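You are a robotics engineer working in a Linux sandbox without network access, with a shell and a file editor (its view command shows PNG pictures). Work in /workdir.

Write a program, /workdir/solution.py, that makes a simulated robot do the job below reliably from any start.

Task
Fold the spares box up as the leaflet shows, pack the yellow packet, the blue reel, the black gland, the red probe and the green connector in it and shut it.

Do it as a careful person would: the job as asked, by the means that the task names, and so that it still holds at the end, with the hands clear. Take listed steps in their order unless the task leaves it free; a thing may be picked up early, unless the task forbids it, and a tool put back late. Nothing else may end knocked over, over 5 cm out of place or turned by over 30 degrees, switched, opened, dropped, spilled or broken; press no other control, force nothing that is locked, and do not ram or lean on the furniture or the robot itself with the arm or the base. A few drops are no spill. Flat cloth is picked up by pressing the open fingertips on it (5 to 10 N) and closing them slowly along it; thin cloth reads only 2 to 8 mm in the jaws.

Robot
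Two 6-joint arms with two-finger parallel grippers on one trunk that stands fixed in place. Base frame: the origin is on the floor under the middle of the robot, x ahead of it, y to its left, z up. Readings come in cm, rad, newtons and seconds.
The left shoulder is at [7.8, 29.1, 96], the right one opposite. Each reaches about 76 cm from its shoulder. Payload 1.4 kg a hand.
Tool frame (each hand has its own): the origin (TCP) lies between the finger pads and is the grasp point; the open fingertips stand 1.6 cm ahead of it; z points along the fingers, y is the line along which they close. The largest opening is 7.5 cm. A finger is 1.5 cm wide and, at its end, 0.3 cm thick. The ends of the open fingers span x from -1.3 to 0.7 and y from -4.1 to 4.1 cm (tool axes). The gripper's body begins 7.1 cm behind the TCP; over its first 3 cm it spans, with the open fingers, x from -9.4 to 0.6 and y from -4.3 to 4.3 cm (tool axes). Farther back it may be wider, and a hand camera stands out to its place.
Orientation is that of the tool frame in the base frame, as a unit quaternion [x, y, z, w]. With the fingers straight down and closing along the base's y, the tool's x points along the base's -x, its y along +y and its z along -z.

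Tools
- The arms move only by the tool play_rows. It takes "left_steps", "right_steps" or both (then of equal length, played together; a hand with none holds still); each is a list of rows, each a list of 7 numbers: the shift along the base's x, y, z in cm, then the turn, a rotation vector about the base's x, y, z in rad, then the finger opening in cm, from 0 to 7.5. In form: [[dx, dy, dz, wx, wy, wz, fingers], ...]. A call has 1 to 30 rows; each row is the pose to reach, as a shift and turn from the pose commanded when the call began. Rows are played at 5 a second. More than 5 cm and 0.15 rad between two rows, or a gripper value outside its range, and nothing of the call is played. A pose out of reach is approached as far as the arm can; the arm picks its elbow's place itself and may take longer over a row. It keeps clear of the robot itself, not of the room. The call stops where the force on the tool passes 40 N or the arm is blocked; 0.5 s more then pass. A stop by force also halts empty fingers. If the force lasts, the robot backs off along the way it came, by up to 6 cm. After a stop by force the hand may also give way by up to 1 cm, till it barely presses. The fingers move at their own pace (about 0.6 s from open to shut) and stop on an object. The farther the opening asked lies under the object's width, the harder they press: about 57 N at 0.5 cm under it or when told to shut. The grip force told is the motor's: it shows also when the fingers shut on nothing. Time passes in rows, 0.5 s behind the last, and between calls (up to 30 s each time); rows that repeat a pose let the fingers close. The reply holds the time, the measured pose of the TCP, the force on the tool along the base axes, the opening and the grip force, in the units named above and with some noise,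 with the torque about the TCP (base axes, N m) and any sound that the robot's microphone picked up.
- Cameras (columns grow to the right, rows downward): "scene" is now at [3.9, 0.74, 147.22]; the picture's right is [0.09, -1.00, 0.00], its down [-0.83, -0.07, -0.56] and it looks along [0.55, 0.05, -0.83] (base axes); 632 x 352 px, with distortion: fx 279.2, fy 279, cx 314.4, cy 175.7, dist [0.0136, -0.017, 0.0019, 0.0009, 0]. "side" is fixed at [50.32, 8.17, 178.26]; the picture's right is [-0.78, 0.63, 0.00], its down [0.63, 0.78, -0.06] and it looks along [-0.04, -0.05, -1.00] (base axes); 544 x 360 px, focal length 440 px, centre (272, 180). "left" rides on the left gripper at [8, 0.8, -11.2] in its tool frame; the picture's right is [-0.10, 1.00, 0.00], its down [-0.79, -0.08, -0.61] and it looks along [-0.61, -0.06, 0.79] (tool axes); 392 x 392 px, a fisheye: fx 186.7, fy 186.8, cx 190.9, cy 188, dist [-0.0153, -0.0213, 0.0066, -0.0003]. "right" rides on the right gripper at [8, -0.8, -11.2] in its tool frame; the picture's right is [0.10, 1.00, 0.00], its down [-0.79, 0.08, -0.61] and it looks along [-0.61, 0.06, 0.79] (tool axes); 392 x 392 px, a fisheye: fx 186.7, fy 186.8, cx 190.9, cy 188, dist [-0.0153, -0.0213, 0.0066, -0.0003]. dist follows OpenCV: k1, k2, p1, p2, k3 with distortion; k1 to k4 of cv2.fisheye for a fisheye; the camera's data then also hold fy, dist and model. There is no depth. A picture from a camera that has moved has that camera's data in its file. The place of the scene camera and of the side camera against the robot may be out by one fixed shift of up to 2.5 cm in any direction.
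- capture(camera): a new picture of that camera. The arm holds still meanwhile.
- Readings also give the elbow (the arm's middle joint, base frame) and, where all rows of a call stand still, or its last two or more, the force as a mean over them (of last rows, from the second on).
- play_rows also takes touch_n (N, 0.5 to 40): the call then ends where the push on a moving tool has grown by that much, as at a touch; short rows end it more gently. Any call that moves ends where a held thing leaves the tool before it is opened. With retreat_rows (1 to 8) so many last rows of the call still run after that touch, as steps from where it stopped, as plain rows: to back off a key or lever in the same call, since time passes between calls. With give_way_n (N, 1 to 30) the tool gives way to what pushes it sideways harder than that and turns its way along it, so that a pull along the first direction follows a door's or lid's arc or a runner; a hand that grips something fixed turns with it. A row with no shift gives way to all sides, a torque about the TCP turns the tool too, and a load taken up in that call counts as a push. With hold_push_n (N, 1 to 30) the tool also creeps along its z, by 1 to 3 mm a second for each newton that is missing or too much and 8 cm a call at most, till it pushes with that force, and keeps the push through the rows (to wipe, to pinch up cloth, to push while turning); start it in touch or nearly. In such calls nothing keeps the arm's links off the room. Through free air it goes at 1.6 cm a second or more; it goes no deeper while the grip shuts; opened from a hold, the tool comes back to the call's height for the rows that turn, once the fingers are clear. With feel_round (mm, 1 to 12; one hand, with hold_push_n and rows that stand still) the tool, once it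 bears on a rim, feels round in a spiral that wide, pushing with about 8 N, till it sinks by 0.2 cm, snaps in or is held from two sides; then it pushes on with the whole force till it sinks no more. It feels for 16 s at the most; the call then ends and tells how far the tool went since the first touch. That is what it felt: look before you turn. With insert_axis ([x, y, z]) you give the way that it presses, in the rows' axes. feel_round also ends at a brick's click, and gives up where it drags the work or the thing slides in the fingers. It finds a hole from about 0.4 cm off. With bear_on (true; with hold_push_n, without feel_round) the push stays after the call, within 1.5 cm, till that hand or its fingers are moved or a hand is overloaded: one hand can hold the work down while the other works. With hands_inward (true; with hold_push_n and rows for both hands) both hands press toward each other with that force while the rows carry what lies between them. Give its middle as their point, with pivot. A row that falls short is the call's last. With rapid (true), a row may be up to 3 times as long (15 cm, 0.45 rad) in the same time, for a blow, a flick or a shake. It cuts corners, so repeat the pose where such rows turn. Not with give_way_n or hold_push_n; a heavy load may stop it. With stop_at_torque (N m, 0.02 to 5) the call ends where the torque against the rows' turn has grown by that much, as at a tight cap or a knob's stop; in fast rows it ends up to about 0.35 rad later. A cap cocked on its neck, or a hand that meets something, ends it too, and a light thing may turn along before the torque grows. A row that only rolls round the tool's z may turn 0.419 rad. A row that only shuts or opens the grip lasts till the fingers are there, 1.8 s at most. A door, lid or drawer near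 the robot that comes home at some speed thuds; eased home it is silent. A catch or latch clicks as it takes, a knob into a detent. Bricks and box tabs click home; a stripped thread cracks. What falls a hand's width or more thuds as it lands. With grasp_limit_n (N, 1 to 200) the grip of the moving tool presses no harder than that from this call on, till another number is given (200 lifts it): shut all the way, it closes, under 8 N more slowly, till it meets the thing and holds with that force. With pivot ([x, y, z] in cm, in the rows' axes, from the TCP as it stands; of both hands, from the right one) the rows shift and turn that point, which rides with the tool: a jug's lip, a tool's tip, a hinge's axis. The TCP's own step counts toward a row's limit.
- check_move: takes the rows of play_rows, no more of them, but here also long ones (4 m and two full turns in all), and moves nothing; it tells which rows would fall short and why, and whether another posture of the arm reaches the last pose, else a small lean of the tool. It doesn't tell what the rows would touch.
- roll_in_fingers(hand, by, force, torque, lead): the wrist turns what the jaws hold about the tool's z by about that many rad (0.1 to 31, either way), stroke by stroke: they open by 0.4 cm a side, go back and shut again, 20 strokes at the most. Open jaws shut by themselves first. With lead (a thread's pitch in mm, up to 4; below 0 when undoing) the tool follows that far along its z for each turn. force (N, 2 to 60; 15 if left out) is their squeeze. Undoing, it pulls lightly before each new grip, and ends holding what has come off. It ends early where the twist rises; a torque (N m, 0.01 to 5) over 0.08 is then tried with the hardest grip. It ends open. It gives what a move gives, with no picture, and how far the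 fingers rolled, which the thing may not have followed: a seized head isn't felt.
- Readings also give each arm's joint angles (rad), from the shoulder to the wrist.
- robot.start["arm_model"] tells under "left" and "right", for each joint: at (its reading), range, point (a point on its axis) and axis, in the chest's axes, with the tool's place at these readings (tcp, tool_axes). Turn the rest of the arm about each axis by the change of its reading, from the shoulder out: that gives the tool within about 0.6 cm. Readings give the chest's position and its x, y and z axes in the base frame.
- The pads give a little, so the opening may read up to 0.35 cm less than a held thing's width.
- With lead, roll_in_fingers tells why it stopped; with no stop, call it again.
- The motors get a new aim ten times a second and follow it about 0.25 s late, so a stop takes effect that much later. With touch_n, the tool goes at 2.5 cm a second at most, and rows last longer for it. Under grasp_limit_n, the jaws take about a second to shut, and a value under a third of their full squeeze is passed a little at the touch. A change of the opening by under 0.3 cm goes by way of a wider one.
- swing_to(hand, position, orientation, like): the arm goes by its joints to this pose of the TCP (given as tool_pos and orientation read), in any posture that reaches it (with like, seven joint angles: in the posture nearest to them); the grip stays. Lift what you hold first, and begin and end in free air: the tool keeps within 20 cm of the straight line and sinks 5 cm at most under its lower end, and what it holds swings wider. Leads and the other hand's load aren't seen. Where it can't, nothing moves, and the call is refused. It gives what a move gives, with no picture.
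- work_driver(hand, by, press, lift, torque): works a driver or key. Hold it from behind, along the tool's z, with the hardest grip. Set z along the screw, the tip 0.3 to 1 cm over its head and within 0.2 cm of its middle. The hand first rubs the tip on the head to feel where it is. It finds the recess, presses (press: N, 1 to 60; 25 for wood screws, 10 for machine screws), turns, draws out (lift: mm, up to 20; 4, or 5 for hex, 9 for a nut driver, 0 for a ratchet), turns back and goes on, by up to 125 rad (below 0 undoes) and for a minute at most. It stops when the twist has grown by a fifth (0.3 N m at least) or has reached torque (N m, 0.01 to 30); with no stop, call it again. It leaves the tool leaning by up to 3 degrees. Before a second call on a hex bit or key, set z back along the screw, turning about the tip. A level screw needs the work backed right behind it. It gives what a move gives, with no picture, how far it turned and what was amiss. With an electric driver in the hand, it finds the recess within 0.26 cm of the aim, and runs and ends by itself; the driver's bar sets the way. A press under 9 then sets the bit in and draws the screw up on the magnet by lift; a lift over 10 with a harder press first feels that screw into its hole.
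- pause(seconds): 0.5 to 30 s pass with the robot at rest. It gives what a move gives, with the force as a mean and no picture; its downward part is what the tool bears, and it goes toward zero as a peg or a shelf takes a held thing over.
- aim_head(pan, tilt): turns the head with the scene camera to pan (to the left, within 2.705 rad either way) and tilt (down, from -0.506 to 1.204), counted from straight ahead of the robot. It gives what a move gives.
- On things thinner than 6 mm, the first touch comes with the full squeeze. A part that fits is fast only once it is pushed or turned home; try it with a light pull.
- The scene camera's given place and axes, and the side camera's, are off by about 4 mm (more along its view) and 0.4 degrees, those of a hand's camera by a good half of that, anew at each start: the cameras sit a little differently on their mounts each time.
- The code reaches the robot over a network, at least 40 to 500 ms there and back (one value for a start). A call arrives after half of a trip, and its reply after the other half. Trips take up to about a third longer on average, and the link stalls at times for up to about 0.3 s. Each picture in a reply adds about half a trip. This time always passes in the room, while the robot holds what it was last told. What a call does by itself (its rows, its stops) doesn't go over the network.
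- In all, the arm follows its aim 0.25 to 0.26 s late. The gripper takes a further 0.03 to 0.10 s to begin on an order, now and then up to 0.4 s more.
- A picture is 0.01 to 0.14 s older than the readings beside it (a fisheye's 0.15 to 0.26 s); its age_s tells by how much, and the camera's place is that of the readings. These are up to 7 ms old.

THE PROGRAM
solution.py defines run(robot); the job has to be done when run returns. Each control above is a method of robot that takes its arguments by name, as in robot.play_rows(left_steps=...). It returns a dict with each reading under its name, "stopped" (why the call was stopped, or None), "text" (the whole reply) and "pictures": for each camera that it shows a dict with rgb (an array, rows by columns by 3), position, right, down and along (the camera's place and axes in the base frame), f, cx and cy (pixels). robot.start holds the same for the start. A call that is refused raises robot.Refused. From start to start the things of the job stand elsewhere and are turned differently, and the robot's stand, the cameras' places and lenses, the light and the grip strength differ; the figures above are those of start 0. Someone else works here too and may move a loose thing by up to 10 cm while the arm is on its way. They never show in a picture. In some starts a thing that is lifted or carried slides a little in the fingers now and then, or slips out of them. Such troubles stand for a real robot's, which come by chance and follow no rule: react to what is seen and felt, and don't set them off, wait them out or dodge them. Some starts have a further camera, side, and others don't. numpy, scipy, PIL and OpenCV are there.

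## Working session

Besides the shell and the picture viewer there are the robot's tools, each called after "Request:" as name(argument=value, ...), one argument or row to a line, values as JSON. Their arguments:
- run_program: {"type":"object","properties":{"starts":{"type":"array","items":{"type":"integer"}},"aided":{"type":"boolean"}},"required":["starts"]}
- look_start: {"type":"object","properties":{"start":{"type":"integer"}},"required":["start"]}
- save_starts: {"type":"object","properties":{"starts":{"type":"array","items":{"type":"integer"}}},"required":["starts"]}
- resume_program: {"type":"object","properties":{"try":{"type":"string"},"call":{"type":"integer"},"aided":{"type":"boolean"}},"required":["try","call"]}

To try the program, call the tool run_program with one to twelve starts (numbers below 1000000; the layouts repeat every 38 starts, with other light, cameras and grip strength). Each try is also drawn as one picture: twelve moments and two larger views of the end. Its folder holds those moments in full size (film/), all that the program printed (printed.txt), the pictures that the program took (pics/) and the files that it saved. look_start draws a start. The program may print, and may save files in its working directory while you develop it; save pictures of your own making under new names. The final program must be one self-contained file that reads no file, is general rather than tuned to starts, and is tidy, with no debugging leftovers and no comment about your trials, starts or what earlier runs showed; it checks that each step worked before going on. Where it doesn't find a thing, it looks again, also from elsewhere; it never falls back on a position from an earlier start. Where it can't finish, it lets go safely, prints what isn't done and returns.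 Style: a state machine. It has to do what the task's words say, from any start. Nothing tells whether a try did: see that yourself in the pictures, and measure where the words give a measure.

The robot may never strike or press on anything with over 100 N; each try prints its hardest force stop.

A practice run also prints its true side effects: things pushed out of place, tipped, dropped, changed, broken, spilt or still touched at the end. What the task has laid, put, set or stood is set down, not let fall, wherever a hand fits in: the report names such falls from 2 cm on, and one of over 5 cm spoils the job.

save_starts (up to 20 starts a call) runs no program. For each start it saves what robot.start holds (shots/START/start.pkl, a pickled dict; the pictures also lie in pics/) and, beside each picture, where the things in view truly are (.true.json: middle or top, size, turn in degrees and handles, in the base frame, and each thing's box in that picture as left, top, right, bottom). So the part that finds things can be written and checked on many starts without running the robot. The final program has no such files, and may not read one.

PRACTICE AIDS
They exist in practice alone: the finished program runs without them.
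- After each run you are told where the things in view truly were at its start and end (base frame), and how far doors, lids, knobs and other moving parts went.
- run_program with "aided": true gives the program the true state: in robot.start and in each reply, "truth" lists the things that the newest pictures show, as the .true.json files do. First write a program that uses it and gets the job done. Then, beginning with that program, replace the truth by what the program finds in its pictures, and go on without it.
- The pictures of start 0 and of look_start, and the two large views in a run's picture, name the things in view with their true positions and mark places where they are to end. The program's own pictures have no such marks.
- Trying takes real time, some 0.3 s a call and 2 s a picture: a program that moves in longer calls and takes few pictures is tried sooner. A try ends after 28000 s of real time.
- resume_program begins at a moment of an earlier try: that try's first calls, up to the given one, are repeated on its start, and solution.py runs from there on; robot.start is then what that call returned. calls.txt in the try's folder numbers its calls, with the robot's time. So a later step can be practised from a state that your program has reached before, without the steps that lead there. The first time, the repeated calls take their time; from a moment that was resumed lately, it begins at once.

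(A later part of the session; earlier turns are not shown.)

```bash
cd /workdir && cat p/3_box* p/4_see* p/5_cal* p/6_bench*
```

```text
# ------------------------------------------------------------------ the box

@dataclass(frozen=True)
class Panel:
    """A part of the blank as it lies flat: the middle of its hinge, the way it extends and its outline."""
    name: str
    parent: str
    hinge: tuple
    out: tuple
    length: float
    outline: tuple


def panels():
    def across(name, parent, start, length, *half):
        outline = half + tuple((-x, y) for x, y in reversed(half))
        return Panel(name, parent, (0, start, CARD / 2), (0, np.sign(start), 0), length, outline)

    def beside(name, parent, hinge, out, length, *outline):
        return Panel(f'{side} {name}', parent, (sx * hinge[0], hinge[1], CARD / 2), (sx * out[0], out[1], 0), length,
                     tuple((sx * x, y) for x, y in outline))

    yield across('base', None, -7.15, 0, (9.15, -7.15), (9.15, 7.15))
    yield across('front wall', 'base', -7.15, 5.13, (9.2, -12.28), (9.2, -7.15))
    yield across('wall top', 'front wall', -12.28, 5.57, (8.85, -12.93), (8.85, -12.28))
    yield across('inner wall', 'wall top', -12.93, 4.92, (3.3, -17.85), (3.6, -18.15), (6.6, -18.15), (6.9, -17.85),
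                 (8.55, -17.85), (8.85, -12.93))
    yield across('back wall', 'base', 7.15, 5.12, (9.2, 7.15), (9.2, 12.27))
    yield across('lid', 'back wall', 12.27, 13.3, (8.68, 12.27), (8.68, 25.57))
    yield across('flap', 'lid', 25.57, 4.33, (8.15, 25.57), (7, 29.9))
    for side, sx in (('left', -1), ('right', 1)):
        yield beside('side', 'base', (9.15, 0), (1, 0), 5.1, (9.15, -6.83), (14.25, -6.83), (14.25, 6.83), (9.15, 6.83))
        for end, sy in (('front', -1), ('back', 1)):
            yield beside(f'{end} ear', f'{side} side', (11.8, 6.83 * sy), (0, sy), 5.92, (9.6, 6.83 * sy),
                         (14.05, 6.83 * sy), (14.05, 10.95 * sy), (13.1, 12.75 * sy), (9.6, 12.75 * sy))
        yield beside('wing', 'lid', (8.68, 20.5), (1, 0), 4.27, (8.68, 13.15), (9.7, 13.35), (10.5, 13.9), (11.5, 15.1),
                     (12.95, 17.7), (12.95, 23.3), (8.68, 24.85))


PANELS = {panel.name: panel for panel in panels()}
HINGES = list(PANELS)[1:]


@dataclass
class Edges:
    """Points on the panels' outlines, each with the directions along the edge, out of the panel and off its face."""
    panel: np.ndarray
    point: np.ndarray
    along: np.ndarray
    outward: np.ndarray
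    normal: np.ndarray
    cut: np.ndarray     # a free edge, not a hinge

    def __getitem__(self, which):
        return Edges(*(values[which] for values in vars(self).values()))


def flat_edges(spacing=0.55):
    rows = []
    for number, panel in enumerate(PANELS.values()):
        corners = np.array([(x, y, CARD / 2) for x, y in panel.outline])
        sense = np.sign(np.cross(corners, np.roll(corners, -1, 0))[:, 2].sum())
        for start, end in zip(corners, np.roll(corners, -1, 0)):
            count, along = int(norm(end - start) / spacing), unit(end - start)
            outward = sense * np.cross(along, Z)
            for share in (np.arange(count) + 0.5) / max(count, 1):
                point = start + (end - start) * share
                beyond = tuple(point[:2] + 0.1 * outward[:2])
                cut = all(cv2.pointPolygonTest(np.float32(other.outline), beyond, False) < 0 for other in PANELS.values())
                rows.append((number, point, along, outward, Z, cut))
    return Edges(*map(np.array, zip(*rows)))


EDGES = flat_edges()


class Box:
    """Where the box stands and how far each hinge is folded."""

    def __init__(self, T, angles=None):
        self.pose = T
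        self.angles = dict.fromkeys(HINGES, 0.0) | (angles or {})

    def changed(self, T=None, angles=None):
        return Box(self.pose if T is None else T, self.angles | (angles or {}))

    def panel_poses(self):
        poses = {'base': self.pose}
        for name in HINGES:
            panel = PANELS[name]
            R = rotation(vec(panel.out[1], -panel.out[0], 0) * np.radians(self.angles[name]))
            poses[name] = poses[panel.parent] @ pose(R, panel.hinge - R @ panel.hinge)
        return np.array(list(poses.values()))

    def place(self, edges):
        """The flat blank's edges where they are now."""
        T = self.panel_poses()[edges.panel]
        point, along, outward, normal = (np.einsum('nij,nj->ni', T[:, :3, :3], v)
                                         for v in (edges.point, edges.along, edges.outward, edges.normal))
        return Edges(edges.panel, point + T[:, :3, 3], along, outward, normal, edges.cut)

    def way(self, point, R, gap=None, push=(0, 0, 0), at=TIP):
        """A waypoint given in the box frame."""
        axes = self.pose[:3, :3]
        return Way.to(apply(self.pose, point), axes @ R, gap, axes @ push, at)


# ------------------------------------------------------------------ seeing

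class View:
    """A picture with its camera. Colours are taken against the table's, which has no pinkness in any shade."""

    def __init__(self, picture, arm):
        u, _, vt = np.linalg.svd(np.array([picture['right'], picture['down'], picture['along']], float).T)
        self.arm, self.reading = arm, arm.reading() if arm else None
        self.pose = self.nominal = pose(u @ vt, picture['position'])
        self.focal, self.centre = vec(picture['f'], picture.get('fy', picture['f'])), vec(picture['cx'], picture['cy'])
        self.fisheye, self.distortion = picture.get('model') == 'fisheye', picture.get('dist', np.zeros(5))
        self.rgb = cv2.GaussianBlur(picture['rgb'].astype(np.float32), (0, 0), 0.6)
        red, green, blue = np.log(cv2.blur(self.rgb, (5, 5)) + 1).transpose(2, 0, 1)
        greenness = (green - (red + blue) / 2) * (green > 4.4)
        table = greenness > min(0.1, np.percentile(greenness, 97) - 0.04)
        self.colour = self.rgb / np.median(self.rgb[table], 0)
        self.light = self.colour.mean(2)
        self.pink = self.colour @ np.float32([0.5, -1, 0.5])
        self.table = ((np.abs(self.pink) < 0.05 * self.light) & (self.light > 0.55) &
                      (np.abs(self.colour[..., 0] - self.colour[..., 2]) < 0.14 * self.light))

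    def pixels(self, points):
        """The picture coordinates of points in the camera's frame."""
        k, (x, y, z) = self.distortion, np.moveaxis(points, -1, 0)
        if self.fisheye:
            radius = np.hypot(x, y) + 1e-9
            angle = np.arctan2(radius, z)
            scale = angle * np.polyval([k[3], k[2], k[1], k[0], 1], np.minimum(angle ** 2, 2)) / radius
            x, y = x * scale, y * scale
        else:
            x, y = x / np.maximum(z, 1), y / np.maximum(z, 1)
            square = np.minimum(x * x + y * y, 3)
            scale = np.polyval([k[4], k[1], k[0], 1], square)
            x, y = (x * scale + 2 * k[2] * x * y + k[3] * (square + 2 * x * x),
                    y * scale + 2 * k[3] * x * y + k[2] * (square + 2 * y * y))
        return np.stack([x, y], -1) * self.focal + self.centre

    def project(self, points, T=None):
        T = self.pose if T is None else T
        return self.pixels((points - T[:3, 3]) @ T[:3, :3])


def sample(image, pixels):
    """The image's values at these picture coordinates, and zero outside it."""
    grid = np.float32(pixels - 0.5).reshape(-1, pixels.shape[-2], 2)
    values = cv2.remap(image, grid, None, cv2.INTER_LINEAR, borderMode=cv2.BORDER_CONSTANT)
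    return values.reshape(pixels.shape[:-1] + image.shape[2:])


def box_mask(view, box):
    """Where the box is expected in the picture."""
    mask = np.zeros(view.light.shape, np.uint8)
    pixels = view.project(box.place(EDGES).point)
    for number in range(len(PANELS)):
        cv2.fillPoly(mask, [np.int32((pixels[EDGES.panel == number] - 0.5) * 16)], 255, cv2.LINE_8, 4)
    return mask


def crossings(view, edges):
    """The edges' pixels, and the directions in the picture that lead across them and off their panels."""
    pixels = view.project(edges.point)
    along = unit(view.project(edges.point + 0.05 * edges.along) - pixels)
    across = along[:, ::-1] * (1, -1)
    outward = view.project(edges.point + 0.05 * edges.outward) - pixels
    return pixels, across * np.sign((outward * across).sum(1))[:, None]


@dataclass
class Outline:
    """Where a picture shows the box against the table: the edges, and the lines they were found on."""
    view: View
    edges: Edges
    across: np.ndarray
    found: np.ndarray
    expected: int

    def misfit(self, box, camera=None):
        pixels = self.view.project(box.place(self.edges).point, camera)
        return ((pixels - self.found) * self.across).sum(1)


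def find_outline(view, box, reach):
    """Looks for the box's outline up to that many pixels from where it is expected."""
    edges = box.place(EDGES)
    pixels, across = crossings(view, edges)
    face = np.sign(((view.project(edges.point + 0.05 * edges.normal) - pixels) * across).sum(1))[:, None] * CARD / 2
    pixels = view.project(edges.point + face * edges.normal)
    line = pixels[:, None] + across[:, None] * vec(2, 3.5, 5)[:, None]
    free = (sample(box_mask(view, box), line).max(1) < 100) & (sample(view.light, line).min(1) > 0.5)
    edges, pixels, across = replace(EDGES, point=EDGES.point + face * Z)[free], pixels[free], across[free]
    if not free.any():
        return Outline(view, edges, across, pixels, 0)
    offsets = np.arange(-reach - 3, reach + 3.01, 0.25)
    line = pixels[:, None] + across[:, None] * offsets[:, None]
    pink, light, offsets = sample(view.pink, line), sample(view.light, line), offsets[12:-12]
    inner, outer = np.s_[:, :-24], np.s_[:, 24:]
    border = ((pink[inner] > 0.06 * light[inner]) & (light[inner] > 0.6) &
              (np.abs(pink[outer]) < 0.04 * light[outer]) & (light[outer] > 0.55))
    step = border * np.maximum(pink[:, 8:-16] - pink[:, 16:-8], 0)
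    best = (step * np.exp(-0.5 * (offsets / reach) ** 2)).argmax(1)
    peak = step[np.arange(len(best)), best]
    weight = np.maximum(step - peak[:, None] / 2, 0) * (np.abs(offsets - offsets[best][:, None]) < 2.1)
    found = pixels + across * ((weight @ offsets) / (weight.sum(1) + 1e-9))[:, None]
    good = (peak > 0.02) & (best > 0) & (best < len(offsets) - 1)
    return Outline(view, edges[good], across[good], found[good], int(free.sum()))


def slopes(function, x, scales):
    """A function's values and their derivatives."""
    values = function(x)
    steps = np.diag(scales * 1e-3)
    return values, np.array([(function(x + step) - values) / step.sum() for step in steps]).T


def improve(misfit, x, scales, tolerance, rounds=3):
    """Robust least squares for small parameters of about the given scales; misfits beyond the tolerance count less."""
    values, jacobian = slopes(misfit, x, scales)
    change = np.zeros(len(x))
    for left in range(rounds, 0, -1):
        weight = 1 / (1 + ((values + jacobian @ change) / (tolerance * left)) ** 2) / tolerance ** 2
        change = -np.linalg.solve(jacobian.T @ (jacobian * weight[:, None]) + np.diag(scales ** -2),
                                  jacobian.T @ (weight * values) + x / scales ** 2)
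    return x + change


PLAN_CELL = 0.5
PLAN = np.stack(np.broadcast_arrays(np.arange(5, 95, PLAN_CELL)[:, None], np.arange(-80, 75, PLAN_CELL), TABLE), -1)


def search_box(view, box, turns, within=np.inf):
    """The box moved to where its shape fits the picture best, tried at these turns."""
    pixels = view.project(PLAN)
    light, pink = sample(view.light, pixels), sample(view.pink, pixels)
    card = np.float32((pink > 0.06 * light) & (light > 1.1)) - np.float32((np.abs(pink) < 0.04 * light) & (light > 0.55))
    shape = np.float32(sample(box_mask(view, box), pixels) > 127)
    middle = (box.pose[:3, 3] - PLAN[0, 0])[1::-1] / PLAN_CELL
    half, best = 72, (-np.inf, box)
    card = np.pad(card, half)
    allowed = norm(PLAN - box.pose[:3, 3]) < within
    for angle in turns:
        warp = cv2.getRotationMatrix2D(tuple(middle), angle, 1)
        warp[:, 2] += half - middle
        inside = cv2.warpAffine(shape, warp, (2 * half + 1,) * 2)
        template = 3 * inside - 2 * cv2.dilate(inside, np.ones((9, 9)))
        score = np.where(allowed, cv2.matchTemplate(card, template, cv2.TM_CCORR), -np.inf)
        if score.max() > best[0]:
            place = PLAN.reshape(-1, 3)[score.argmax()]
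            best = score.max(), box.changed(pose(turn(Z, angle) @ box.pose[:3, :3], place))
    return best[1]


def fit_box(views, box, hinges=(), reaches=(9, 5, 3)):
    """Fits the box's place and these hinges to its outline. Also tells how many edge points agree, and what share."""
    scales = np.r_[3, 3, 8, np.full(len(hinges), 3.0)]

    def changed(x):
        return box.changed(box.pose @ pose(turn(Z, x[2]), (x[0], x[1], 0)),
                           {name: box.angles[name] + change for name, change in zip(hinges, x[3:])})

    x = np.zeros(len(scales))
    for reach in reaches:
        outlines = [find_outline(view, changed(x), reach * (1.5 if view.arm else 1)) for view in views]

        def misfit(x):
            return np.concatenate([outline.misfit(changed(x)) for outline in outlines])

        x = improve(misfit, x, scales, max(0.8, reach / 4))
    agreeing = (np.abs(misfit(x)) < 1.2).sum()
    return changed(x), agreeing, agreeing / max(1, sum(outline.expected for outline in outlines))


# ------------------------------------------------------------------ calibration

class Calibration:
    """The errors of arms and cameras, found from pictures of the flat blank and from touching it."""

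    HEAD_ERRORS = np.r_[1.5, 1.5, 1.5, np.radians([0.4] * 3)]

    def __init__(self, rig, box):
        self.rig, self.first_guess, self.box = rig, box, box
        self.scales = np.r_[3, 3, 2, 1, 1, 1, self.HEAD_ERRORS, Arm.ERRORS, Arm.ERRORS]
        self.errors = np.zeros(len(self.scales))
        self.outlines, self.touches = [], []

    def add_view(self, view):
        """Moves the view's camera until the blank's outline fits, and keeps that outline."""
        box, scales = self.box, np.r_[2, 2, 2, np.radians([4] * 3)]
        view.pose = box.pose @ inverse(search_box(view, box, np.arange(-9, 10, 3), 9).pose) @ view.pose
        for reach in (14, 8, 4, 3):
            outline = find_outline(view, box, reach)
            if len(outline.found) < 50:
                return False

            def camera(x):
                return box.pose @ nudge(x) @ inverse(box.pose) @ view.pose

            view.pose = camera(improve(lambda x: outline.misfit(box, camera(x)), np.zeros(6), scales, reach / 4))
        good = np.abs(outline.misfit(box)) < 1.2
        if good.sum() < 70 or good.mean() < 0.8:
            return False
        self.outlines.append(Outline(view, outline.edges[good], outline.across[good], outline.found[good], good.sum()))
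        return True

    def add_touch(self, arm, push):
        self.touches.append((arm, arm.reading(), push))

    def misfits(self, errors):
        """Adopts the errors. Returns what they leave unexplained of each outline and touch."""
        place, blur, head, left, right = np.split(errors, (3, 6, 12, 12 + len(Arm.ERRORS)))
        self.box = self.first_guess.changed(self.first_guess.pose @ pose(turn(Z, place[2]), (*place[:2], 0)))
        self.rig.head = nudge(head)
        self.rig.left.set_errors(left)
        self.rig.right.set_errors(right)
        cameras = [None, *self.rig.arms]
        return ([outline.misfit(self.box, self.rig.camera_pose(outline.view)) + blur[cameras.index(outline.view.arm)]
                 for outline in self.outlines] +
                [100 * (apply(arm.pose(push, reading), TIP)[2:] - TABLE - CARD) for arm, reading, push in self.touches])

    def solve(self, rounds=1):
        for _ in range(rounds):
            self.errors = improve(lambda x: np.concatenate(self.misfits(x)), self.errors, self.scales, 5, 5)
        return [np.sqrt(np.mean(misfit ** 2)) for misfit in self.misfits(self.errors)][:len(self.outlines)]

    def finish(self):
        """Solves without the pictures that disagree with the others. Tells whether enough are left."""
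        while max(misfits := self.solve(2)) > 2:
            del self.outlines[np.argmax(misfits)]
        counts = Counter(outline.view.arm for outline in self.outlines)
        return counts[None] > 0 and min(counts[arm] for arm in self.rig.arms) >= 6


# ------------------------------------------------------------------ the bench

@dataclass(frozen=True)
class Part:
    """A thing to pack: its length, width and height, and its place in the box (X counted toward the robot)."""
    name: str
    size: tuple
    slot: tuple
    round: bool = False


PARTS = (Part('yellow packet', (5.6, 3.4, 2.0), (-3.6, -2.4)), Part('blue reel', (5.2, 5.2, 1.8), (-3.0, 3.0), True),
         Part('black gland', (4.2, 2.6, 2.3), (4.0, 3.9)), Part('red probe', (6.6, 2.3, 2.0), (3.7, -2.9)),
         Part('green connector', (4.7, 1.5, 2.1), (3.8, 0.4)))

CAMERA = vec(8, 0, -11.2)           # a hand's camera in the tool frame
SIGHT = unit(vec(-0.14, 0, 1))      # the middle of what it sees past the fingers


def looking(eye, target, azimuth):
    """The waypoint that has the hand's camera at the eye and the target in sight."""
    R, sight = facing(azimuth), unit(target - eye)
    R = turn(np.cross(R @ SIGHT, sight), np.degrees(np.arccos(R @ SIGHT @ sight))) @ R
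    return Way.to(eye, R, WIDE, at=CAMERA)


class Bench:
    """What is known of the table, the box and the parts, and the looking that finds it out."""

    # For the left arm: where its camera is put for calibration, and which way it faces.
    STATIONS = ((28, 20, 104, -20), (34, 32, 100, -75), (26, 2, 103, 0), (44, 26, 102, -110), (30, 0, 101, 25),
                (39, 12, 103, -60), (22, 26, 98, -45), (40, 14, 106, 40), (28, -2, 101, -30), (40, 22, 101, -10),
                (34, 10, 98, -95), (24, 12, 96, 20))

    def __init__(self, rig):
        self.rig = rig
        self.box = None
        self.places = {}    # each part's pose on the table, with X along its length
        self.room = self.front_edge = self.left_edge = self.leaflet = None

    @property
    def sense(self):
        """1 if the box has its lid to the robot's right and its right side toward the robot, else -1."""
        return -np.sign(self.box.pose[0, 0])

    def overview(self):
        """A picture from the head with the arms out of the way."""
        self.rig.travel({arm: Way.to(vec(36, 33 * arm.side, 107), facing(0, 35)) for arm in self.rig.arms})
        return self.rig.view()

    def find_blank(self):
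        for pan in (0, 0.4, -0.4):
            self.rig.take(self.rig.robot.aim_head(pan=pan, tilt=1.0))
            view = self.overview()
            box, _, share = fit_box([view], search_box(view, Box(table_pose(45, 0, 0)), np.arange(0, 360, 4)))
            if share > 0.55:
                self.box = box
                self.map_table(view)
                return view
        raise Stuck('the flat box is not to be seen')

    def map_table(self, view):
        """Finds the table's edges, the leaflet's foot and how much free room there is round each spot."""
        pixels = view.project(PLAN)
        blank = cv2.dilate(sample(box_mask(view, self.box), pixels), np.ones((5, 5))) > 127
        bare = cv2.morphologyEx(sample(np.uint8(view.table) * 255, pixels), cv2.MORPH_OPEN, np.ones((3, 3))) > 127
        free = cv2.morphologyEx(np.uint8(bare | blank), cv2.MORPH_CLOSE, np.ones((3, 3)))
        labels = cv2.connectedComponents(free, connectivity=4)[1]
        free = labels == np.bincount(labels[blank]).argmax()
        self.room = cv2.distanceTransform(np.uint8(np.pad(free, 1)), cv2.DIST_L2, 5)[1:-1, 1:-1] * PLAN_CELL
        x, y = PLAN[..., 0], PLAN[..., 1]
        ahead = np.abs(y[0]) < 32
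        self.front_edge = np.percentile(np.where(free, x, 99).min(0)[ahead], 60)
        self.left_edge = np.median(np.where(free, y, -99).max(1)[np.abs(x[:, 0] - self.front_edge - 20) < 15])
        self.rig.shelf = vec(self.front_edge + 24, self.left_edge + 1)
        far = np.where(free & ahead, x, 0).max(0)
        far = np.where((far > 50) & (y[0] < self.left_edge - 3), far, 99)
        self.rig.horizon = y[0], -cv2.dilate(-far, np.ones((7, 1))).ravel()
        self.leaflet = np.percentile(far[np.abs(y[0]) < 22], 20)

    def calibrate(self, overview):
        """Tells whether the arms and cameras could be calibrated on the flat blank."""
        rig, calibration = self.rig, Calibration(self.rig, self.box)
        calibration.add_view(overview)
        for arm in rig.arms:
            for number, (x, y, z, azimuth) in enumerate(self.STATIONS):
                way = looking(vec(x, y * arm.side, z), apply(self.box.pose, (0, 6, 0)), azimuth * arm.side)
                if arm.margin([way]) > 0.7:
                    arm.travel(way)
                    arm.go(way, hold=1)
                    if calibration.add_view(rig.view(arm)) and number < 3:
                        calibration.solve()
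            overview = self.overview()
            calibration.add_view(overview)
        if not calibration.finish():
            return False
        for arm in rig.arms:
            def plan(y, tilt):
                point = apply(calibration.box.pose, (0, y, CARD))
                return [Way.to(point, facing(bearing(point - arm.chain.shoulder), tilt), 0, -14 * Z)]

            way, = arm.plan(plan, product(vec(-4, -14, 8, 20) * arm.side * self.sense, (10, 25, 40)), 2)
            arm.press(way)
            calibration.add_touch(arm, way.push)
            arm.rise()
            self.overview()
        calibration.solve(2)
        self.box = calibration.box
        overview.pose = rig.camera_pose(overview)
        self.map_table(overview)
        return True

    def watch(self):
        """Pictures of the box from the head and from both its ends."""
        goals = {}
        for arm in self.rig.arms:
            middle = apply(self.box.pose, (0, 4, 0))
            point = vec(np.clip(middle[0] - 6, 30, 38), np.clip(middle[1], -10, 10) + 26 * arm.side, 92)
            goals[arm] = Way.to(point, facing(-80 * arm.side, 35))
        self.rig.travel(goals)
        return [self.rig.view(arm) for arm in (None, *self.rig.arms)]

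    def look(self, *hinges):
        """Measures anew where the box stands and how far these hinges are folded."""
        views = self.watch()
        self.box = self.measure(views, self.box, hinges)
```

```bash
cd /workdir && cat p/7_hands*
```

```text
# ------------------------------------------------------------------ handling

def along_panels(*steps, outside=0.0):
    """The point reached from the back wall's hinge by steps of (fold, length), then that far outside the last panel."""
    point, slope = vec(0, 7.15, CARD / 2), 0
    for fold, length in steps:
        slope += fold
        point = point + length * vec(0, cosd(slope), sind(slope))
    return point + outside * vec(0, sind(slope), -cosd(slope))


WALL = 86       # the back wall's angle while the wings hook on the ears


class Hands:
    """What the hands do to the box and the parts. Points and directions are in the box frame."""

    def __init__(self, bench):
        self.bench, self.rig = bench, bench.rig
        self.sense = bench.sense
        self.front_arm, self.lid_arm = self.rig.arms[::int(self.sense)]

    @property
    def box(self):
        return self.bench.box

    def own_end(self, arm):
        return -Y if arm is self.front_arm else Y

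    def inward(self, arm, tilt):
        """Fingers closing across the box and the hand leaning toward its own end, away from the other hand."""
        return facing(-bearing(self.own_end(arm)), tilt)

    def hold_down(self, arm, y, tilt=30):
        arm.press(self.box.way((0, y, CARD), self.inward(arm, tilt), 0, -20 * Z, vec(0.6, 0, TIP[2])))

    def drag(self, goal):
        """Slides the box to the goal under the fingertips of both hands."""
        boxes = [self.box.changed(blend(self.box.pose, goal, share)) for share in np.linspace(0, 1, 5)]
        flat, paths = self.box.angles['wall top'] < 5 and self.box.angles['front wall'] < 5, {}
        for arm, spots in ((self.front_arm, (-15, -10, -4) if flat else (-10, -4) if self.box.angles['front wall'] < 5 and
                            max(self.box.angles.values()) < 60 else (-3,)), (self.lid_arm, (22, 17))):
            def plan(y, tilt):
                points = [apply(box.pose, (0, y, CARD)) for box in boxes]
                R = facing(bearing(points[2] - arm.chain.shoulder), tilt)
                push = 8 * (0.55 * unit(points[-1] - points[0]) - Z)
                return [Way.to(points[0], R, 0, -8 * Z), *(Way.to(point, R, 0, push) for point in points[1:])]

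            paths[arm] = arm.plan(plan, [(y, tilt) for tilt in (10, 20, 30, 40) for y in spots], 2)
            arm.travel(paths[arm][0].moved(6 * Z))
        self.rig.move({arm: [path[0].moved(Z)] for arm, path in paths.items()})
        self.rig.move({arm: [path[0].moved(-0.5 * Z), path[0]] for arm, path in paths.items()}, 0.5, grasp_limit_n=200)
        self.rig.move(paths, 1.2, hold=1)
        ends = {arm: path[-1] for arm, path in paths.items()}
        for _ in range(3):
            lags = {arm: (path[-1].point - apply(arm.pose(path[-1].push), TIP)) * (1, 1, 0) for arm, path in paths.items()}
            if max(map(norm, lags.values())) < 0.3:
                break
            ends = {arm: replace(end, pose=pose(None, np.clip(lags[arm], -1, 1)) @ end.pose) for arm, end in ends.items()}
            self.rig.move({arm: [end] for arm, end in ends.items()}, 0.6, hold=1)
        self.rig.move({arm: [Way(arm.pose()).moved(Z * z) for z in (0, 0.6, 1.5, 6)] for arm in paths})
        self.bench.box = boxes[-1]

    def pinch_up(self, arm, name, start):
        """Starts a crease: one fingertip holds the card down inside it while the other lifts the panel by its edge."""
        panel, flat, top = PANELS[name], start < 8, 39 if name == 'wall top' else 48
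        out, length = vec(*panel.out), panel.length
        edge = length * cosd(max(0, start - 6))
        inside = min(1.0 if name == 'wall top' else 0.8 if flat else 1.5, 6.7 - edge)
        wide, level, force = inside + edge + 0.75, -3.3 if flat else -1.5, 21 if flat else 19

        def poser(sign, lean, along):
            def way(tilt, gap, force=0, x=0, z=0, order=None):
                R = tool_axes(out * sind(tilt) - Z * cosd(tilt), sign * out) @ turn(Y, lean * max(tilt, 0) / top)
                point = panel.hinge + out * (x - inside) + np.cross(Z, out) * along + Z * (z + CARD / 2)
                inner_tip = vec(TIP[0] - 0.55 * np.sign(lean), -sign * (gap / 2 + 0.15), TIP[2])
                return self.box.way(point, R, gap if order is None else order, -force * Z, inner_tip)
            return way

        def plan(*option):
            way = poser(*option)
            return [way(0, 7, z=6), way(level, 7, force), way(25, 5, 16), way(top, 4, 12), way(top, 4, z=2)]

        shifts = (0, -1.5, 1.5) if 'wing' in name else (0, -2, 2, -4, 4)
        options = sorted(product((1, -1), (0, -10, 10, -20, 20), shifts), key=lambda o: abs(o[1]) + 1.7 * abs(o[2]))
        way = poser(*arm.choose(plan, options, 2)[0])
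        arm.travel(way(level, wide, z=6))
        arm.go(way(level, wide, z=3.2))
        arm.settle(way(level, wide, z=0.9))
        landing = way(level, wide, z=-0.6)
        arm.go(landing, step=0.5, hold=1)
        error = (apply(arm.pose(-3 * Z), landing.at) - way(level, wide).point) @ self.box.pose[:3, :3]
        way = partial(way, x=error @ out, z=error[2] - 0.12 * flat)
        arm.go(way(level, wide, force), step=0.6)

        def span(tilt, fold, inside=inside):
            if fold > 90 + tilt:
                return inside * sind(fold) / sind(fold - tilt)
            return inside * cosd(tilt) + length * cosd(fold - tilt) - 0.15

        shut = inside + length - 1.2 if flat else 0
        arm.go(way(level, span(level, start), force, order=shut), hold=3, grasp_limit_n=7)
        if flat:
            tilts = (-3, -2.7, -2.4, -2.1, -1.8, -1.5, -1.2, -0.8, -0.4, 0, 1, 2, 3.5)
            arm.go(*(way(tilt, span(0, 0) - 0.15, force, order=shut) for tilt in tilts))
        gap = arm.gap
        arm.go(way(3.5 * flat, gap, force, order=shut), grasp_limit_n=11)
        inside_now = max(0, gap + 0.15 - length * cosd(start))
        ahead = bearing((inside_now + length * cosd(start), length * sind(start))) - level
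        ways = []
        for tilt in np.linspace(3.5, top, 9)[1:]:
            fold = tilt + ahead + np.degrees(np.arcsin(min(1, inside_now * sind(tilt + ahead) / length)))
            ways.append(way(tilt, span(tilt, fold, inside_now), np.interp(tilt, (10, 50), (force, 11.5)), order=0.8 * shut))
        arm.go(*ways, step=4, hold=1)
        gap, arm.trim = arm.gap, np.zeros(6)
        tip = apply(arm.pose(), way(top, gap).at) - way(top, gap, x=0).point
        way, wide = partial(way, x=tip @ self.box.pose[:3, :3] @ out), min(WIDE, max(gap + 1, 3 + inside))
        arm.go(way(top, gap, 3, order=gap + 0.5), way(top, wide, z=0.5), way(top / 2, wide, z=2.7), way(top / 2, wide, z=7))

    def bear_on(self, panel, hinge, fold, R, moment):
        """The waypoint at which the shut fingers bear on a panel's outside, folded that far, with that moment in N cm."""
        out = vec(*panel.out)
        radial, normal = out * cosd(fold) + Z * sind(fold), Z * cosd(fold) - out * sind(fold)
        edge, corners = hinge + radial * panel.length, FINGERS[:32] @ R.T
        if fold > 90:
            point = edge - radial * 1.3 - normal * ((corners @ normal).max() + CARD / 2)
            return self.box.way(point, R, 0, normal * moment / (panel.length - 1.3))
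        depth = min(1.3, edge[2] - 0.45)
        corners = corners[corners[:, 2] <= depth + 0.1]
        point = edge - Z * depth + out * (((corners - Z * depth) @ normal).max() + CARD / 2) / sind(fold)
        slope = min(90 - fold, 30)
        lever = (panel.length - 1.3 * (fold / 90) ** 4) * sind(fold + slope)
        return self.box.way(point, R, 0, (Z * sind(slope) - out * cosd(slope)) * moment / lever)

    def push_over(self, arm, name, top, moment, force=0):
        """Folds a started panel to that angle, from where it springs back. Beyond 135 degrees it is pressed down."""
        panel, start = PANELS[name], max(15, self.box.angles[name])
        out = vec(*panel.out)
        away = self.own_end(arm) * abs(out[0]) + self.sense * X * abs(out[1])
        hinge = panel.hinge + away * (3 if 'side' in name else 0.5)
        outward, aside = np.array([out, self.own_end(arm)]) @ self.box.pose[:3, :3].T
        steep = min(top, 135)

        def turned(tilt, lean, roll):
            R = tool_axes(-Z - out * np.tan(np.radians(tilt)) - away * np.tan(np.radians(lean)), np.cross(out, Z))
            return R @ turn(Z, roll)

        def plan(*option):
            at = partial(self.bear_on, panel, hinge, R=turned(*option))
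            ways = [at(fold, moment=moment * min(1, (fold - start + 5) / 40) * (0.5 + fold / 260))
                    for fold in np.linspace(start, steep, 10)]
            down = force * unit(-Z - outward * np.tan(np.radians(90 - top / 2)))
            ways += [replace(at(135 + (top - 135) * share, moment=0), push=ways[9].push * (1 - share) + down * share)
                     for share in (0.5, 1) if force]
            back = [at(steep, moment=0.6 * moment)]
            back += [at(fold, moment=0).moved(0.3 * Z) for fold in np.linspace(steep, 0.57 * top - 3, 4)[1:]]
            return [ways[0].moved(1.5 * outward + Z * z) for z in (8, 0.7, 0)] + ways + back + [back[-1].moved(5 * Z + outward + 3 * aside)]

        rolls = (0, 180, 30, -30, 150, -150, 60, -60, 120, -120, 90, -90)
        options = product((10, 0, -10, -20), (18, 8), rolls) if out[0] else product((25, 12, 0), (0, 15, 30), (90, -90))
        ways = arm.plan(plan, [option for option in options if (FINGERS[:32] @ turned(*option).T @ -out).max() < 1.25])
        arm.travel(ways[0])
        arm.settle(ways[1])
        arm.go(*ways[2:-5], step=1, hold=1)
        if force:
            self.rig.pause(4)
        else:
            arm.settle(ways[-6], 0.1)
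        arm.trim = np.zeros(6)
        arm.go(*ways[-5:], step=1.5)

    def fold_ear(self, arm, name):
        """Swings an ear in with the fingertips and then squeezes it against its side."""
        sx, sy = np.sign(PANELS[name].hinge[:2])
        out, start = sx * X, min(self.box.angles[name], 60)
        outer = -np.sign(self.inward(arm, 0)[:, 1] @ out)

        def turned(lean, tilt, roll):
            R = turn(np.cross(out, Z), -tilt) @ self.inward(arm, lean)
            return R @ turn(Z, roll * np.sign(-R[:, 1] @ out))

        def overhang(option):
            return (FINGERS[:72] @ turned(*option[:3]).T @ -out).max()

        def plan(lean, tilt, roll, last_tilt):
            def swing(fold, radius, off, gap=0, push=1.5, up=0):
                share = np.clip((fold - 35) / 55, 0, 1)
                radial, normal = vec(-sx * sind(fold), sy * cosd(fold), 0), vec(sx * cosd(fold), sy * sind(fold), 0)
                return self.box.way(vec(9.15 * sx, 6.83 * sy, 1.2 + share + up) + radial * radius + normal * off,
                                    turned(lean, tilt + (last_tilt - tilt) * share, roll * (1 - share)), gap,
                                    -normal * push, TIP + Y * outer * gap / 2)

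            def astride(gap, y, x=0, up=0):
                return self.box.way((sx * (9.45 - gap / 2 - x), sy * y, 2.2 + up), turned(lean, last_tilt, 0), gap)

            return [swing(start, 4.7, 2.4, 0, 0, 5.5), swing(start, 4.7, 2.4, 0, 0),
                    *(swing(fold, np.interp(fold, (0, 50), (4.8, 4.4)), 0.7) for fold in np.linspace(start, max(start, 50), 5)),
                    swing(70, 4.2, 0.8, 3), swing(90, 4.1, 1, 5.7), swing(110, 4.1, 0.8, 5.3), swing(130, 4, 0.6, 3.9),
                    astride(2.6, 3.8), astride(0.9, 3.5),
                    astride(0.9, 3.5, 0.6), astride(2.2, 3.8, 0.7), astride(3.3, 4.8, 0.7), astride(3.8, 6.2, 0.7),
                    astride(3.8, 7.5, 0.6), astride(3.8, 8.8, 0.3), astride(3.8, 9, 0, 4.5)]

        options = [option for option in product((30, 22), (20, 12, 5, -3), (0, 30, 60, 90), (0, -8, 8))
                   if overhang(option) < 0.8]
        options.sort(key=lambda option: max(overhang(option), 0.62) + option[2] / 3000 + abs(option[3]) / 100)
        ways = arm.plan(plan, options, 1.2)
        arm.travel(ways[0])
        arm.settle(ways[1])
        arm.go(*ways[2:13], step=1.3, hold=6, ramp=True, grasp_limit_n=25)
        arm.go(*ways[13:], step=1.5, ramp=True)

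    def at_front(self, y, z, tilt=0, gap=0, push=(0, 0, 0), x=4):
        """A waypoint of the inner fingertip at the front wall, the hand leaning toward the robot."""
        R = tool_axes(Y * sind(tilt) - Z * cosd(tilt), -self.sense * Y) @ turn(Y, -25)
        return self.box.way((x * self.sense, y, z), R, gap, push, TIP - Y * self.sense * (gap / 2 + 0.15))

    def roll_front(self):
        """Raises the front wall and rolls the inner wall over the ears, ending with both between the pads."""
        arm, way = self.front_arm, self.at_front
        if self.box.angles['front wall'] < 20:
            arm.travel(way(-20, 6, 35))
            arm.go(way(-19.5, 0.7, 35), step=1.5, hold=1)
            ways = [way(-16.5, 0.7, 35)]
            ways += [way(-7.15 - reach * cosd(fold), 0.14 + reach * sind(fold), 35, gap, vec(0, sind(fold), cosd(fold)) * 1.5)
                     for fold, reach, gap in ((15, 8.8, 0), (30, 8.5, 0), (45, 8.2, 0), (60, 8, 1.5), (75, 8, 2.5), (90, 8, 3.5))]
            ways += [way(-5.5, 7.8, 35, 4.6, (0, 2, -0.5)), way(-4.6, 7.2, 35, 5.4, (0, 1.3, -2.5))]
        else:
            arm.travel(way(-9, 13, 45, WIDE))
            ways = [way(-8.5, 8, 45, WIDE), way(-5, 8.2, 45, WIDE, (0, 1.5, 0)), way(-2.2, 8, 40, 7, (0, 3, 0))]
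        for fold, radius, slack, push, tilt in ((75, 3.2, 0.5, 4.5, 35), (90, 3.2, 0.4, 6, 33), (105, 3.4, 0.2, 7, 26),
                                                (120, 3.7, 0, 7, 17), (135, 4, 0, 5.5, 7), (150, 4.3, 0, 3.5, -2)):
            y = -7.3 + 0.65 * sind(min(fold, 90)) + radius * sind(fold) + 0.25 * cosd(fold)
            z = 5.27 + 0.65 * cosd(min(fold, 90)) + radius * cosd(fold) + 0.15 * sind(fold)
            ways.append(way(y, z, tilt, (y + 7.45) / cosd(tilt) - 0.15 + slack, -push * Z))
        while ways:
            reached = arm.go(*ways, step=1.2, ramp=True, grasp_limit_n=200)
            ways = [] if reached is None else ways[reached + 1:]

    def lock_front(self):
        """Squeezes the inner wall's foot up to the slots, drags it down into them and lets go."""
        arm, way = self.front_arm, self.at_front
        for target, force in ((way(-6.05, 1.15, -8, 1.7), 45), (way(-6.05, 1.15, 0, 1.1), 45), (way(-6.05, 1.15, 0, 1.1), 13),
                              (way(-6.25, 0.9, 0, 0.9, -20 * Z), 13), (way(-6.25, 1.1, 0, 0.9, -3 * Z), 13)):
            for _ in range(3):
                if arm.go(replace(target, gap=0), step=0.5, hold=4, grasp_limit_n=force) is None:
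                    break
        for z in (2, 2, 2.5, 9):
            arm.go(way(-3.5, z, 0, 6.5), step=2)

    def press_wall_top(self):
        """Drives the inner wall's tabs home from above."""
        self.front_arm.press(self.at_front(-6.45, 5.55, 5, push=-25 * Z, x=0))
        self.front_arm.rise()

    def behind(self, point, tilt, push=(0, 0, 0), gap=0):
        """A waypoint of the lid hand's leading fingertip, the hand leaning away from the box."""
        R = tool_axes(-Y * sind(tilt) - Z * cosd(tilt), -self.sense * Y) @ turn(Y, -18)
        return self.box.way(point, R, gap, push, TIP + Y * self.sense * (gap / 2 + 0.15))

    def raise_lid(self):
        """Pushes the lid upright by its flap, and lets it spring back."""
        arm, flap, back = self.lid_arm, self.box.angles['flap'], self.box.pose[:3, 1]

        def way(wall, lid, force=0.0):
            slope = wall + lid + flap + 5 * force
            point = along_panels((wall, 5.12), (lid, 13.3), (flap + 5 * force, 2.6), outside=0.35)
            return self.behind(point, np.interp(wall, (0, 70), (42, 28)), force * vec(0, -sind(slope), cosd(slope)))

        start = way(self.box.angles['back wall'], self.box.angles['lid'])
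        arm.travel(start.moved(3.5 * back + 6 * Z))
        arm.settle(start.moved(3 * back))
        folds = [(wall, 0.4 * wall, 0.5 + wall / 70) for wall in (12, 24, 36, 48, 60, 70) if wall > self.box.angles['back wall']]
        arm.go(start, *(way(*fold) for fold in folds), step=2, hold=2)
        last = way(24, 6)
        arm.go(way(56, 21), way(42, 14), last, last.moved(3 * back), last.moved(3 * back + 6 * Z), step=2)

    def on_lid(self, wall, lid, along, force, forward=0.0, gap=0):
        """The waypoint at which the lid hand bears on the lid's outside, that far from its hinge."""
        slope = wall + lid
        point = along_panels((wall, 5.12), (lid, along), outside=np.interp(slope, (30, 70), (0.8, 0.2)))
        return self.behind(point, np.interp(slope, (30, 90, 150), (48, 42, 32)),
                           force * vec(0, -sind(slope), cosd(slope)) - forward * Y, gap)

    def on_flap(self, lid, flap, along, force, lift=0.0, off=0.0):
        """The waypoint at which the front hand bears on the flap's outside while the back wall stands."""
        slope = WALL + lid + flap
        _, y, z = along_panels((WALL, 5.12), (lid, 13.3), (flap, along), outside=0.2 + off)
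        return self.at_front(y, z, 42, 0, force * vec(0, -sind(slope), cosd(slope)) + lift * Z, x=0)

    def lower_lid(self, gap):
        """Swings the lid over until the wings are in and the flap hangs before the front wall, and holds it there."""
        holder, pusher, back = self.front_arm, self.lid_arm, self.box.pose[:3, 1]
        wall, lid = self.box.angles['back wall'], self.box.angles['lid']
        holder.press(self.at_front(-6.3, 5.45, 50, push=(0, 1, -9), x=0))
        start = self.on_lid(wall, lid, 12, 0)
        pusher.travel(start.moved(5 * back + 6 * Z))
        folds = ((50, 15, 12, 1), (65, 22, 10, 1.5), (78, 30, 8, 2), (85, 40, 6.5, 2.5), (87, 50, 6.5, 3), (WALL, 57, 6.5, 3))
        pusher.go(start.moved(4 * back), start, *(self.on_lid(*fold) for fold in folds if sum(fold[:2]) > wall + lid), step=1.5)
        holder.trim, holder.pressing = np.zeros(6), None
        holder.go(*(self.at_front(y, z, 50, x=0) for y, z in ((-6.3, 5.9), (-7.5, 6.5), (-11.5, 8), (-12, 12))), step=1.5)
        pusher.go(self.on_lid(WALL, 62, 6.5, 3, gap=gap), ramp=True)
        pusher.settle(self.on_lid(WALL, 66, 6.5, 3, gap=gap), 0.08)

    def tuck_flap(self, gap, lift):
        """Bends the flap in over the front wall while the lid comes down, and presses the lid home."""
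        tucker, pusher, rest = self.front_arm, self.lid_arm, self.box.angles['flap']
        tucker.settle(self.on_flap(66, rest, 3.0, 0, off=1.5))

        def both(lid, flap, along, down=0.0):
            force = 0.36 * (flap - rest + 3) / along
            push = self.on_flap(lid, flap, along, force, lift * min(1, force / 3))
            return push, self.on_lid(WALL, lid, 6.5, 3 + 2 * lift * min(1, force / 3) + down, 0.5 * force, gap)

        def play(*steps):
            self.rig.move(dict(zip((tucker, pusher), zip(*(both(*step) for step in steps)))), 0.6, hold=1)

        play(*((66, flap, np.interp(flap, (50, 105), (3.1, 2.7))) for flap in np.linspace(rest, 100, 6)), (69, 105, 2.7))
        tucker.settle(both(69, 105, 2.7)[0], 0.1)
        self.note('swept')
        play((73, 105, 2.7, 1), (77, 102, 2.6, 3), (81, 98, 2.0, 6))
        self.note('entered')
        tucker.trim = np.zeros(6)
        self.rig.move({tucker: [self.at_front(y, z, 42, x=0) for y, z in ((-6.3, 6.4), (-8, 7.2), (-11, 10))],
                       pusher: [self.on_lid(WALL, 85, 6.5, 8, gap=gap)]}, 0.7)
        self.note('released')
        pusher.trim = np.zeros(6)
        pusher.go(self.on_lid(88, 94, 6.5, 14), step=0.5, hold=4, ramp=True)
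        self.note('home')
        pusher.rise()

    def note(self, tag):
        pass

    @staticmethod
    def grasp(part, place, heading, tilt):
        """The waypoint at which the open fingers stand round a part; the heading is counted from its length."""
        width = part.size[0] if part.round else abs(cosd(heading)) * part.size[1] + abs(sind(heading)) * part.size[0]
        R = place[:3, :3] @ facing(heading, tilt)
        return Way.to(apply(place, Z * (0.4 + 0.6 * sind(tilt))) + R[:, 2] * 0.6 * sind(tilt), R, min(WIDE, width + 2.4))

    def pick(self, arm, part, heading, tilt):
        """Looks at a part from close by and takes it up. Tells whether it is in the fingers."""
        expected = self.bench.places[part]
        way = self.grasp(part, expected, heading, tilt)
        arm.travel(way.moved(2 * Z - 9 * way.pose[:3, 2], WIDE))
        if not self.bench.locate(part, arm):
            return False
        change = difference(expected, self.bench.places[part])
        way = self.grasp(part, self.bench.places[part], heading, tilt)
        if norm(change[:3]) > 3 or arm.margin([way]) < 0.2:
            return False
        arm.settle(way.moved(3 * Z))
        arm.go(way, step=1.2)
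        arm.grip(0, hold=4, grasp_limit_n=30)
        arm.load = way
        arm.go(way.moved(3 * Z, 0), step=1.5)
        if arm.gap < 0.5:
            arm.load = None
        return arm.load is not None

    def put(self, arm, way, height):
        """Carries the part at that height and sets it down. Tells whether it stayed in the fingers till then."""
        gap = arm.gap
        arm.travel(way.moved(Z * (height - way.point[2]), 0), height)
        if arm.gap > 0.5:
            arm.settle(way.moved(2.6 * Z, 0))
            arm.go(way.moved(-0.1 * Z, 0), step=0.8, hold=1)
        arm.load = None
        if arm.gap < 0.5:
            return False
        arm.grip(gap + 1, hold=2)
        arm.go(way.moved(Z * 8, gap + 1), step=2)
        return True
```

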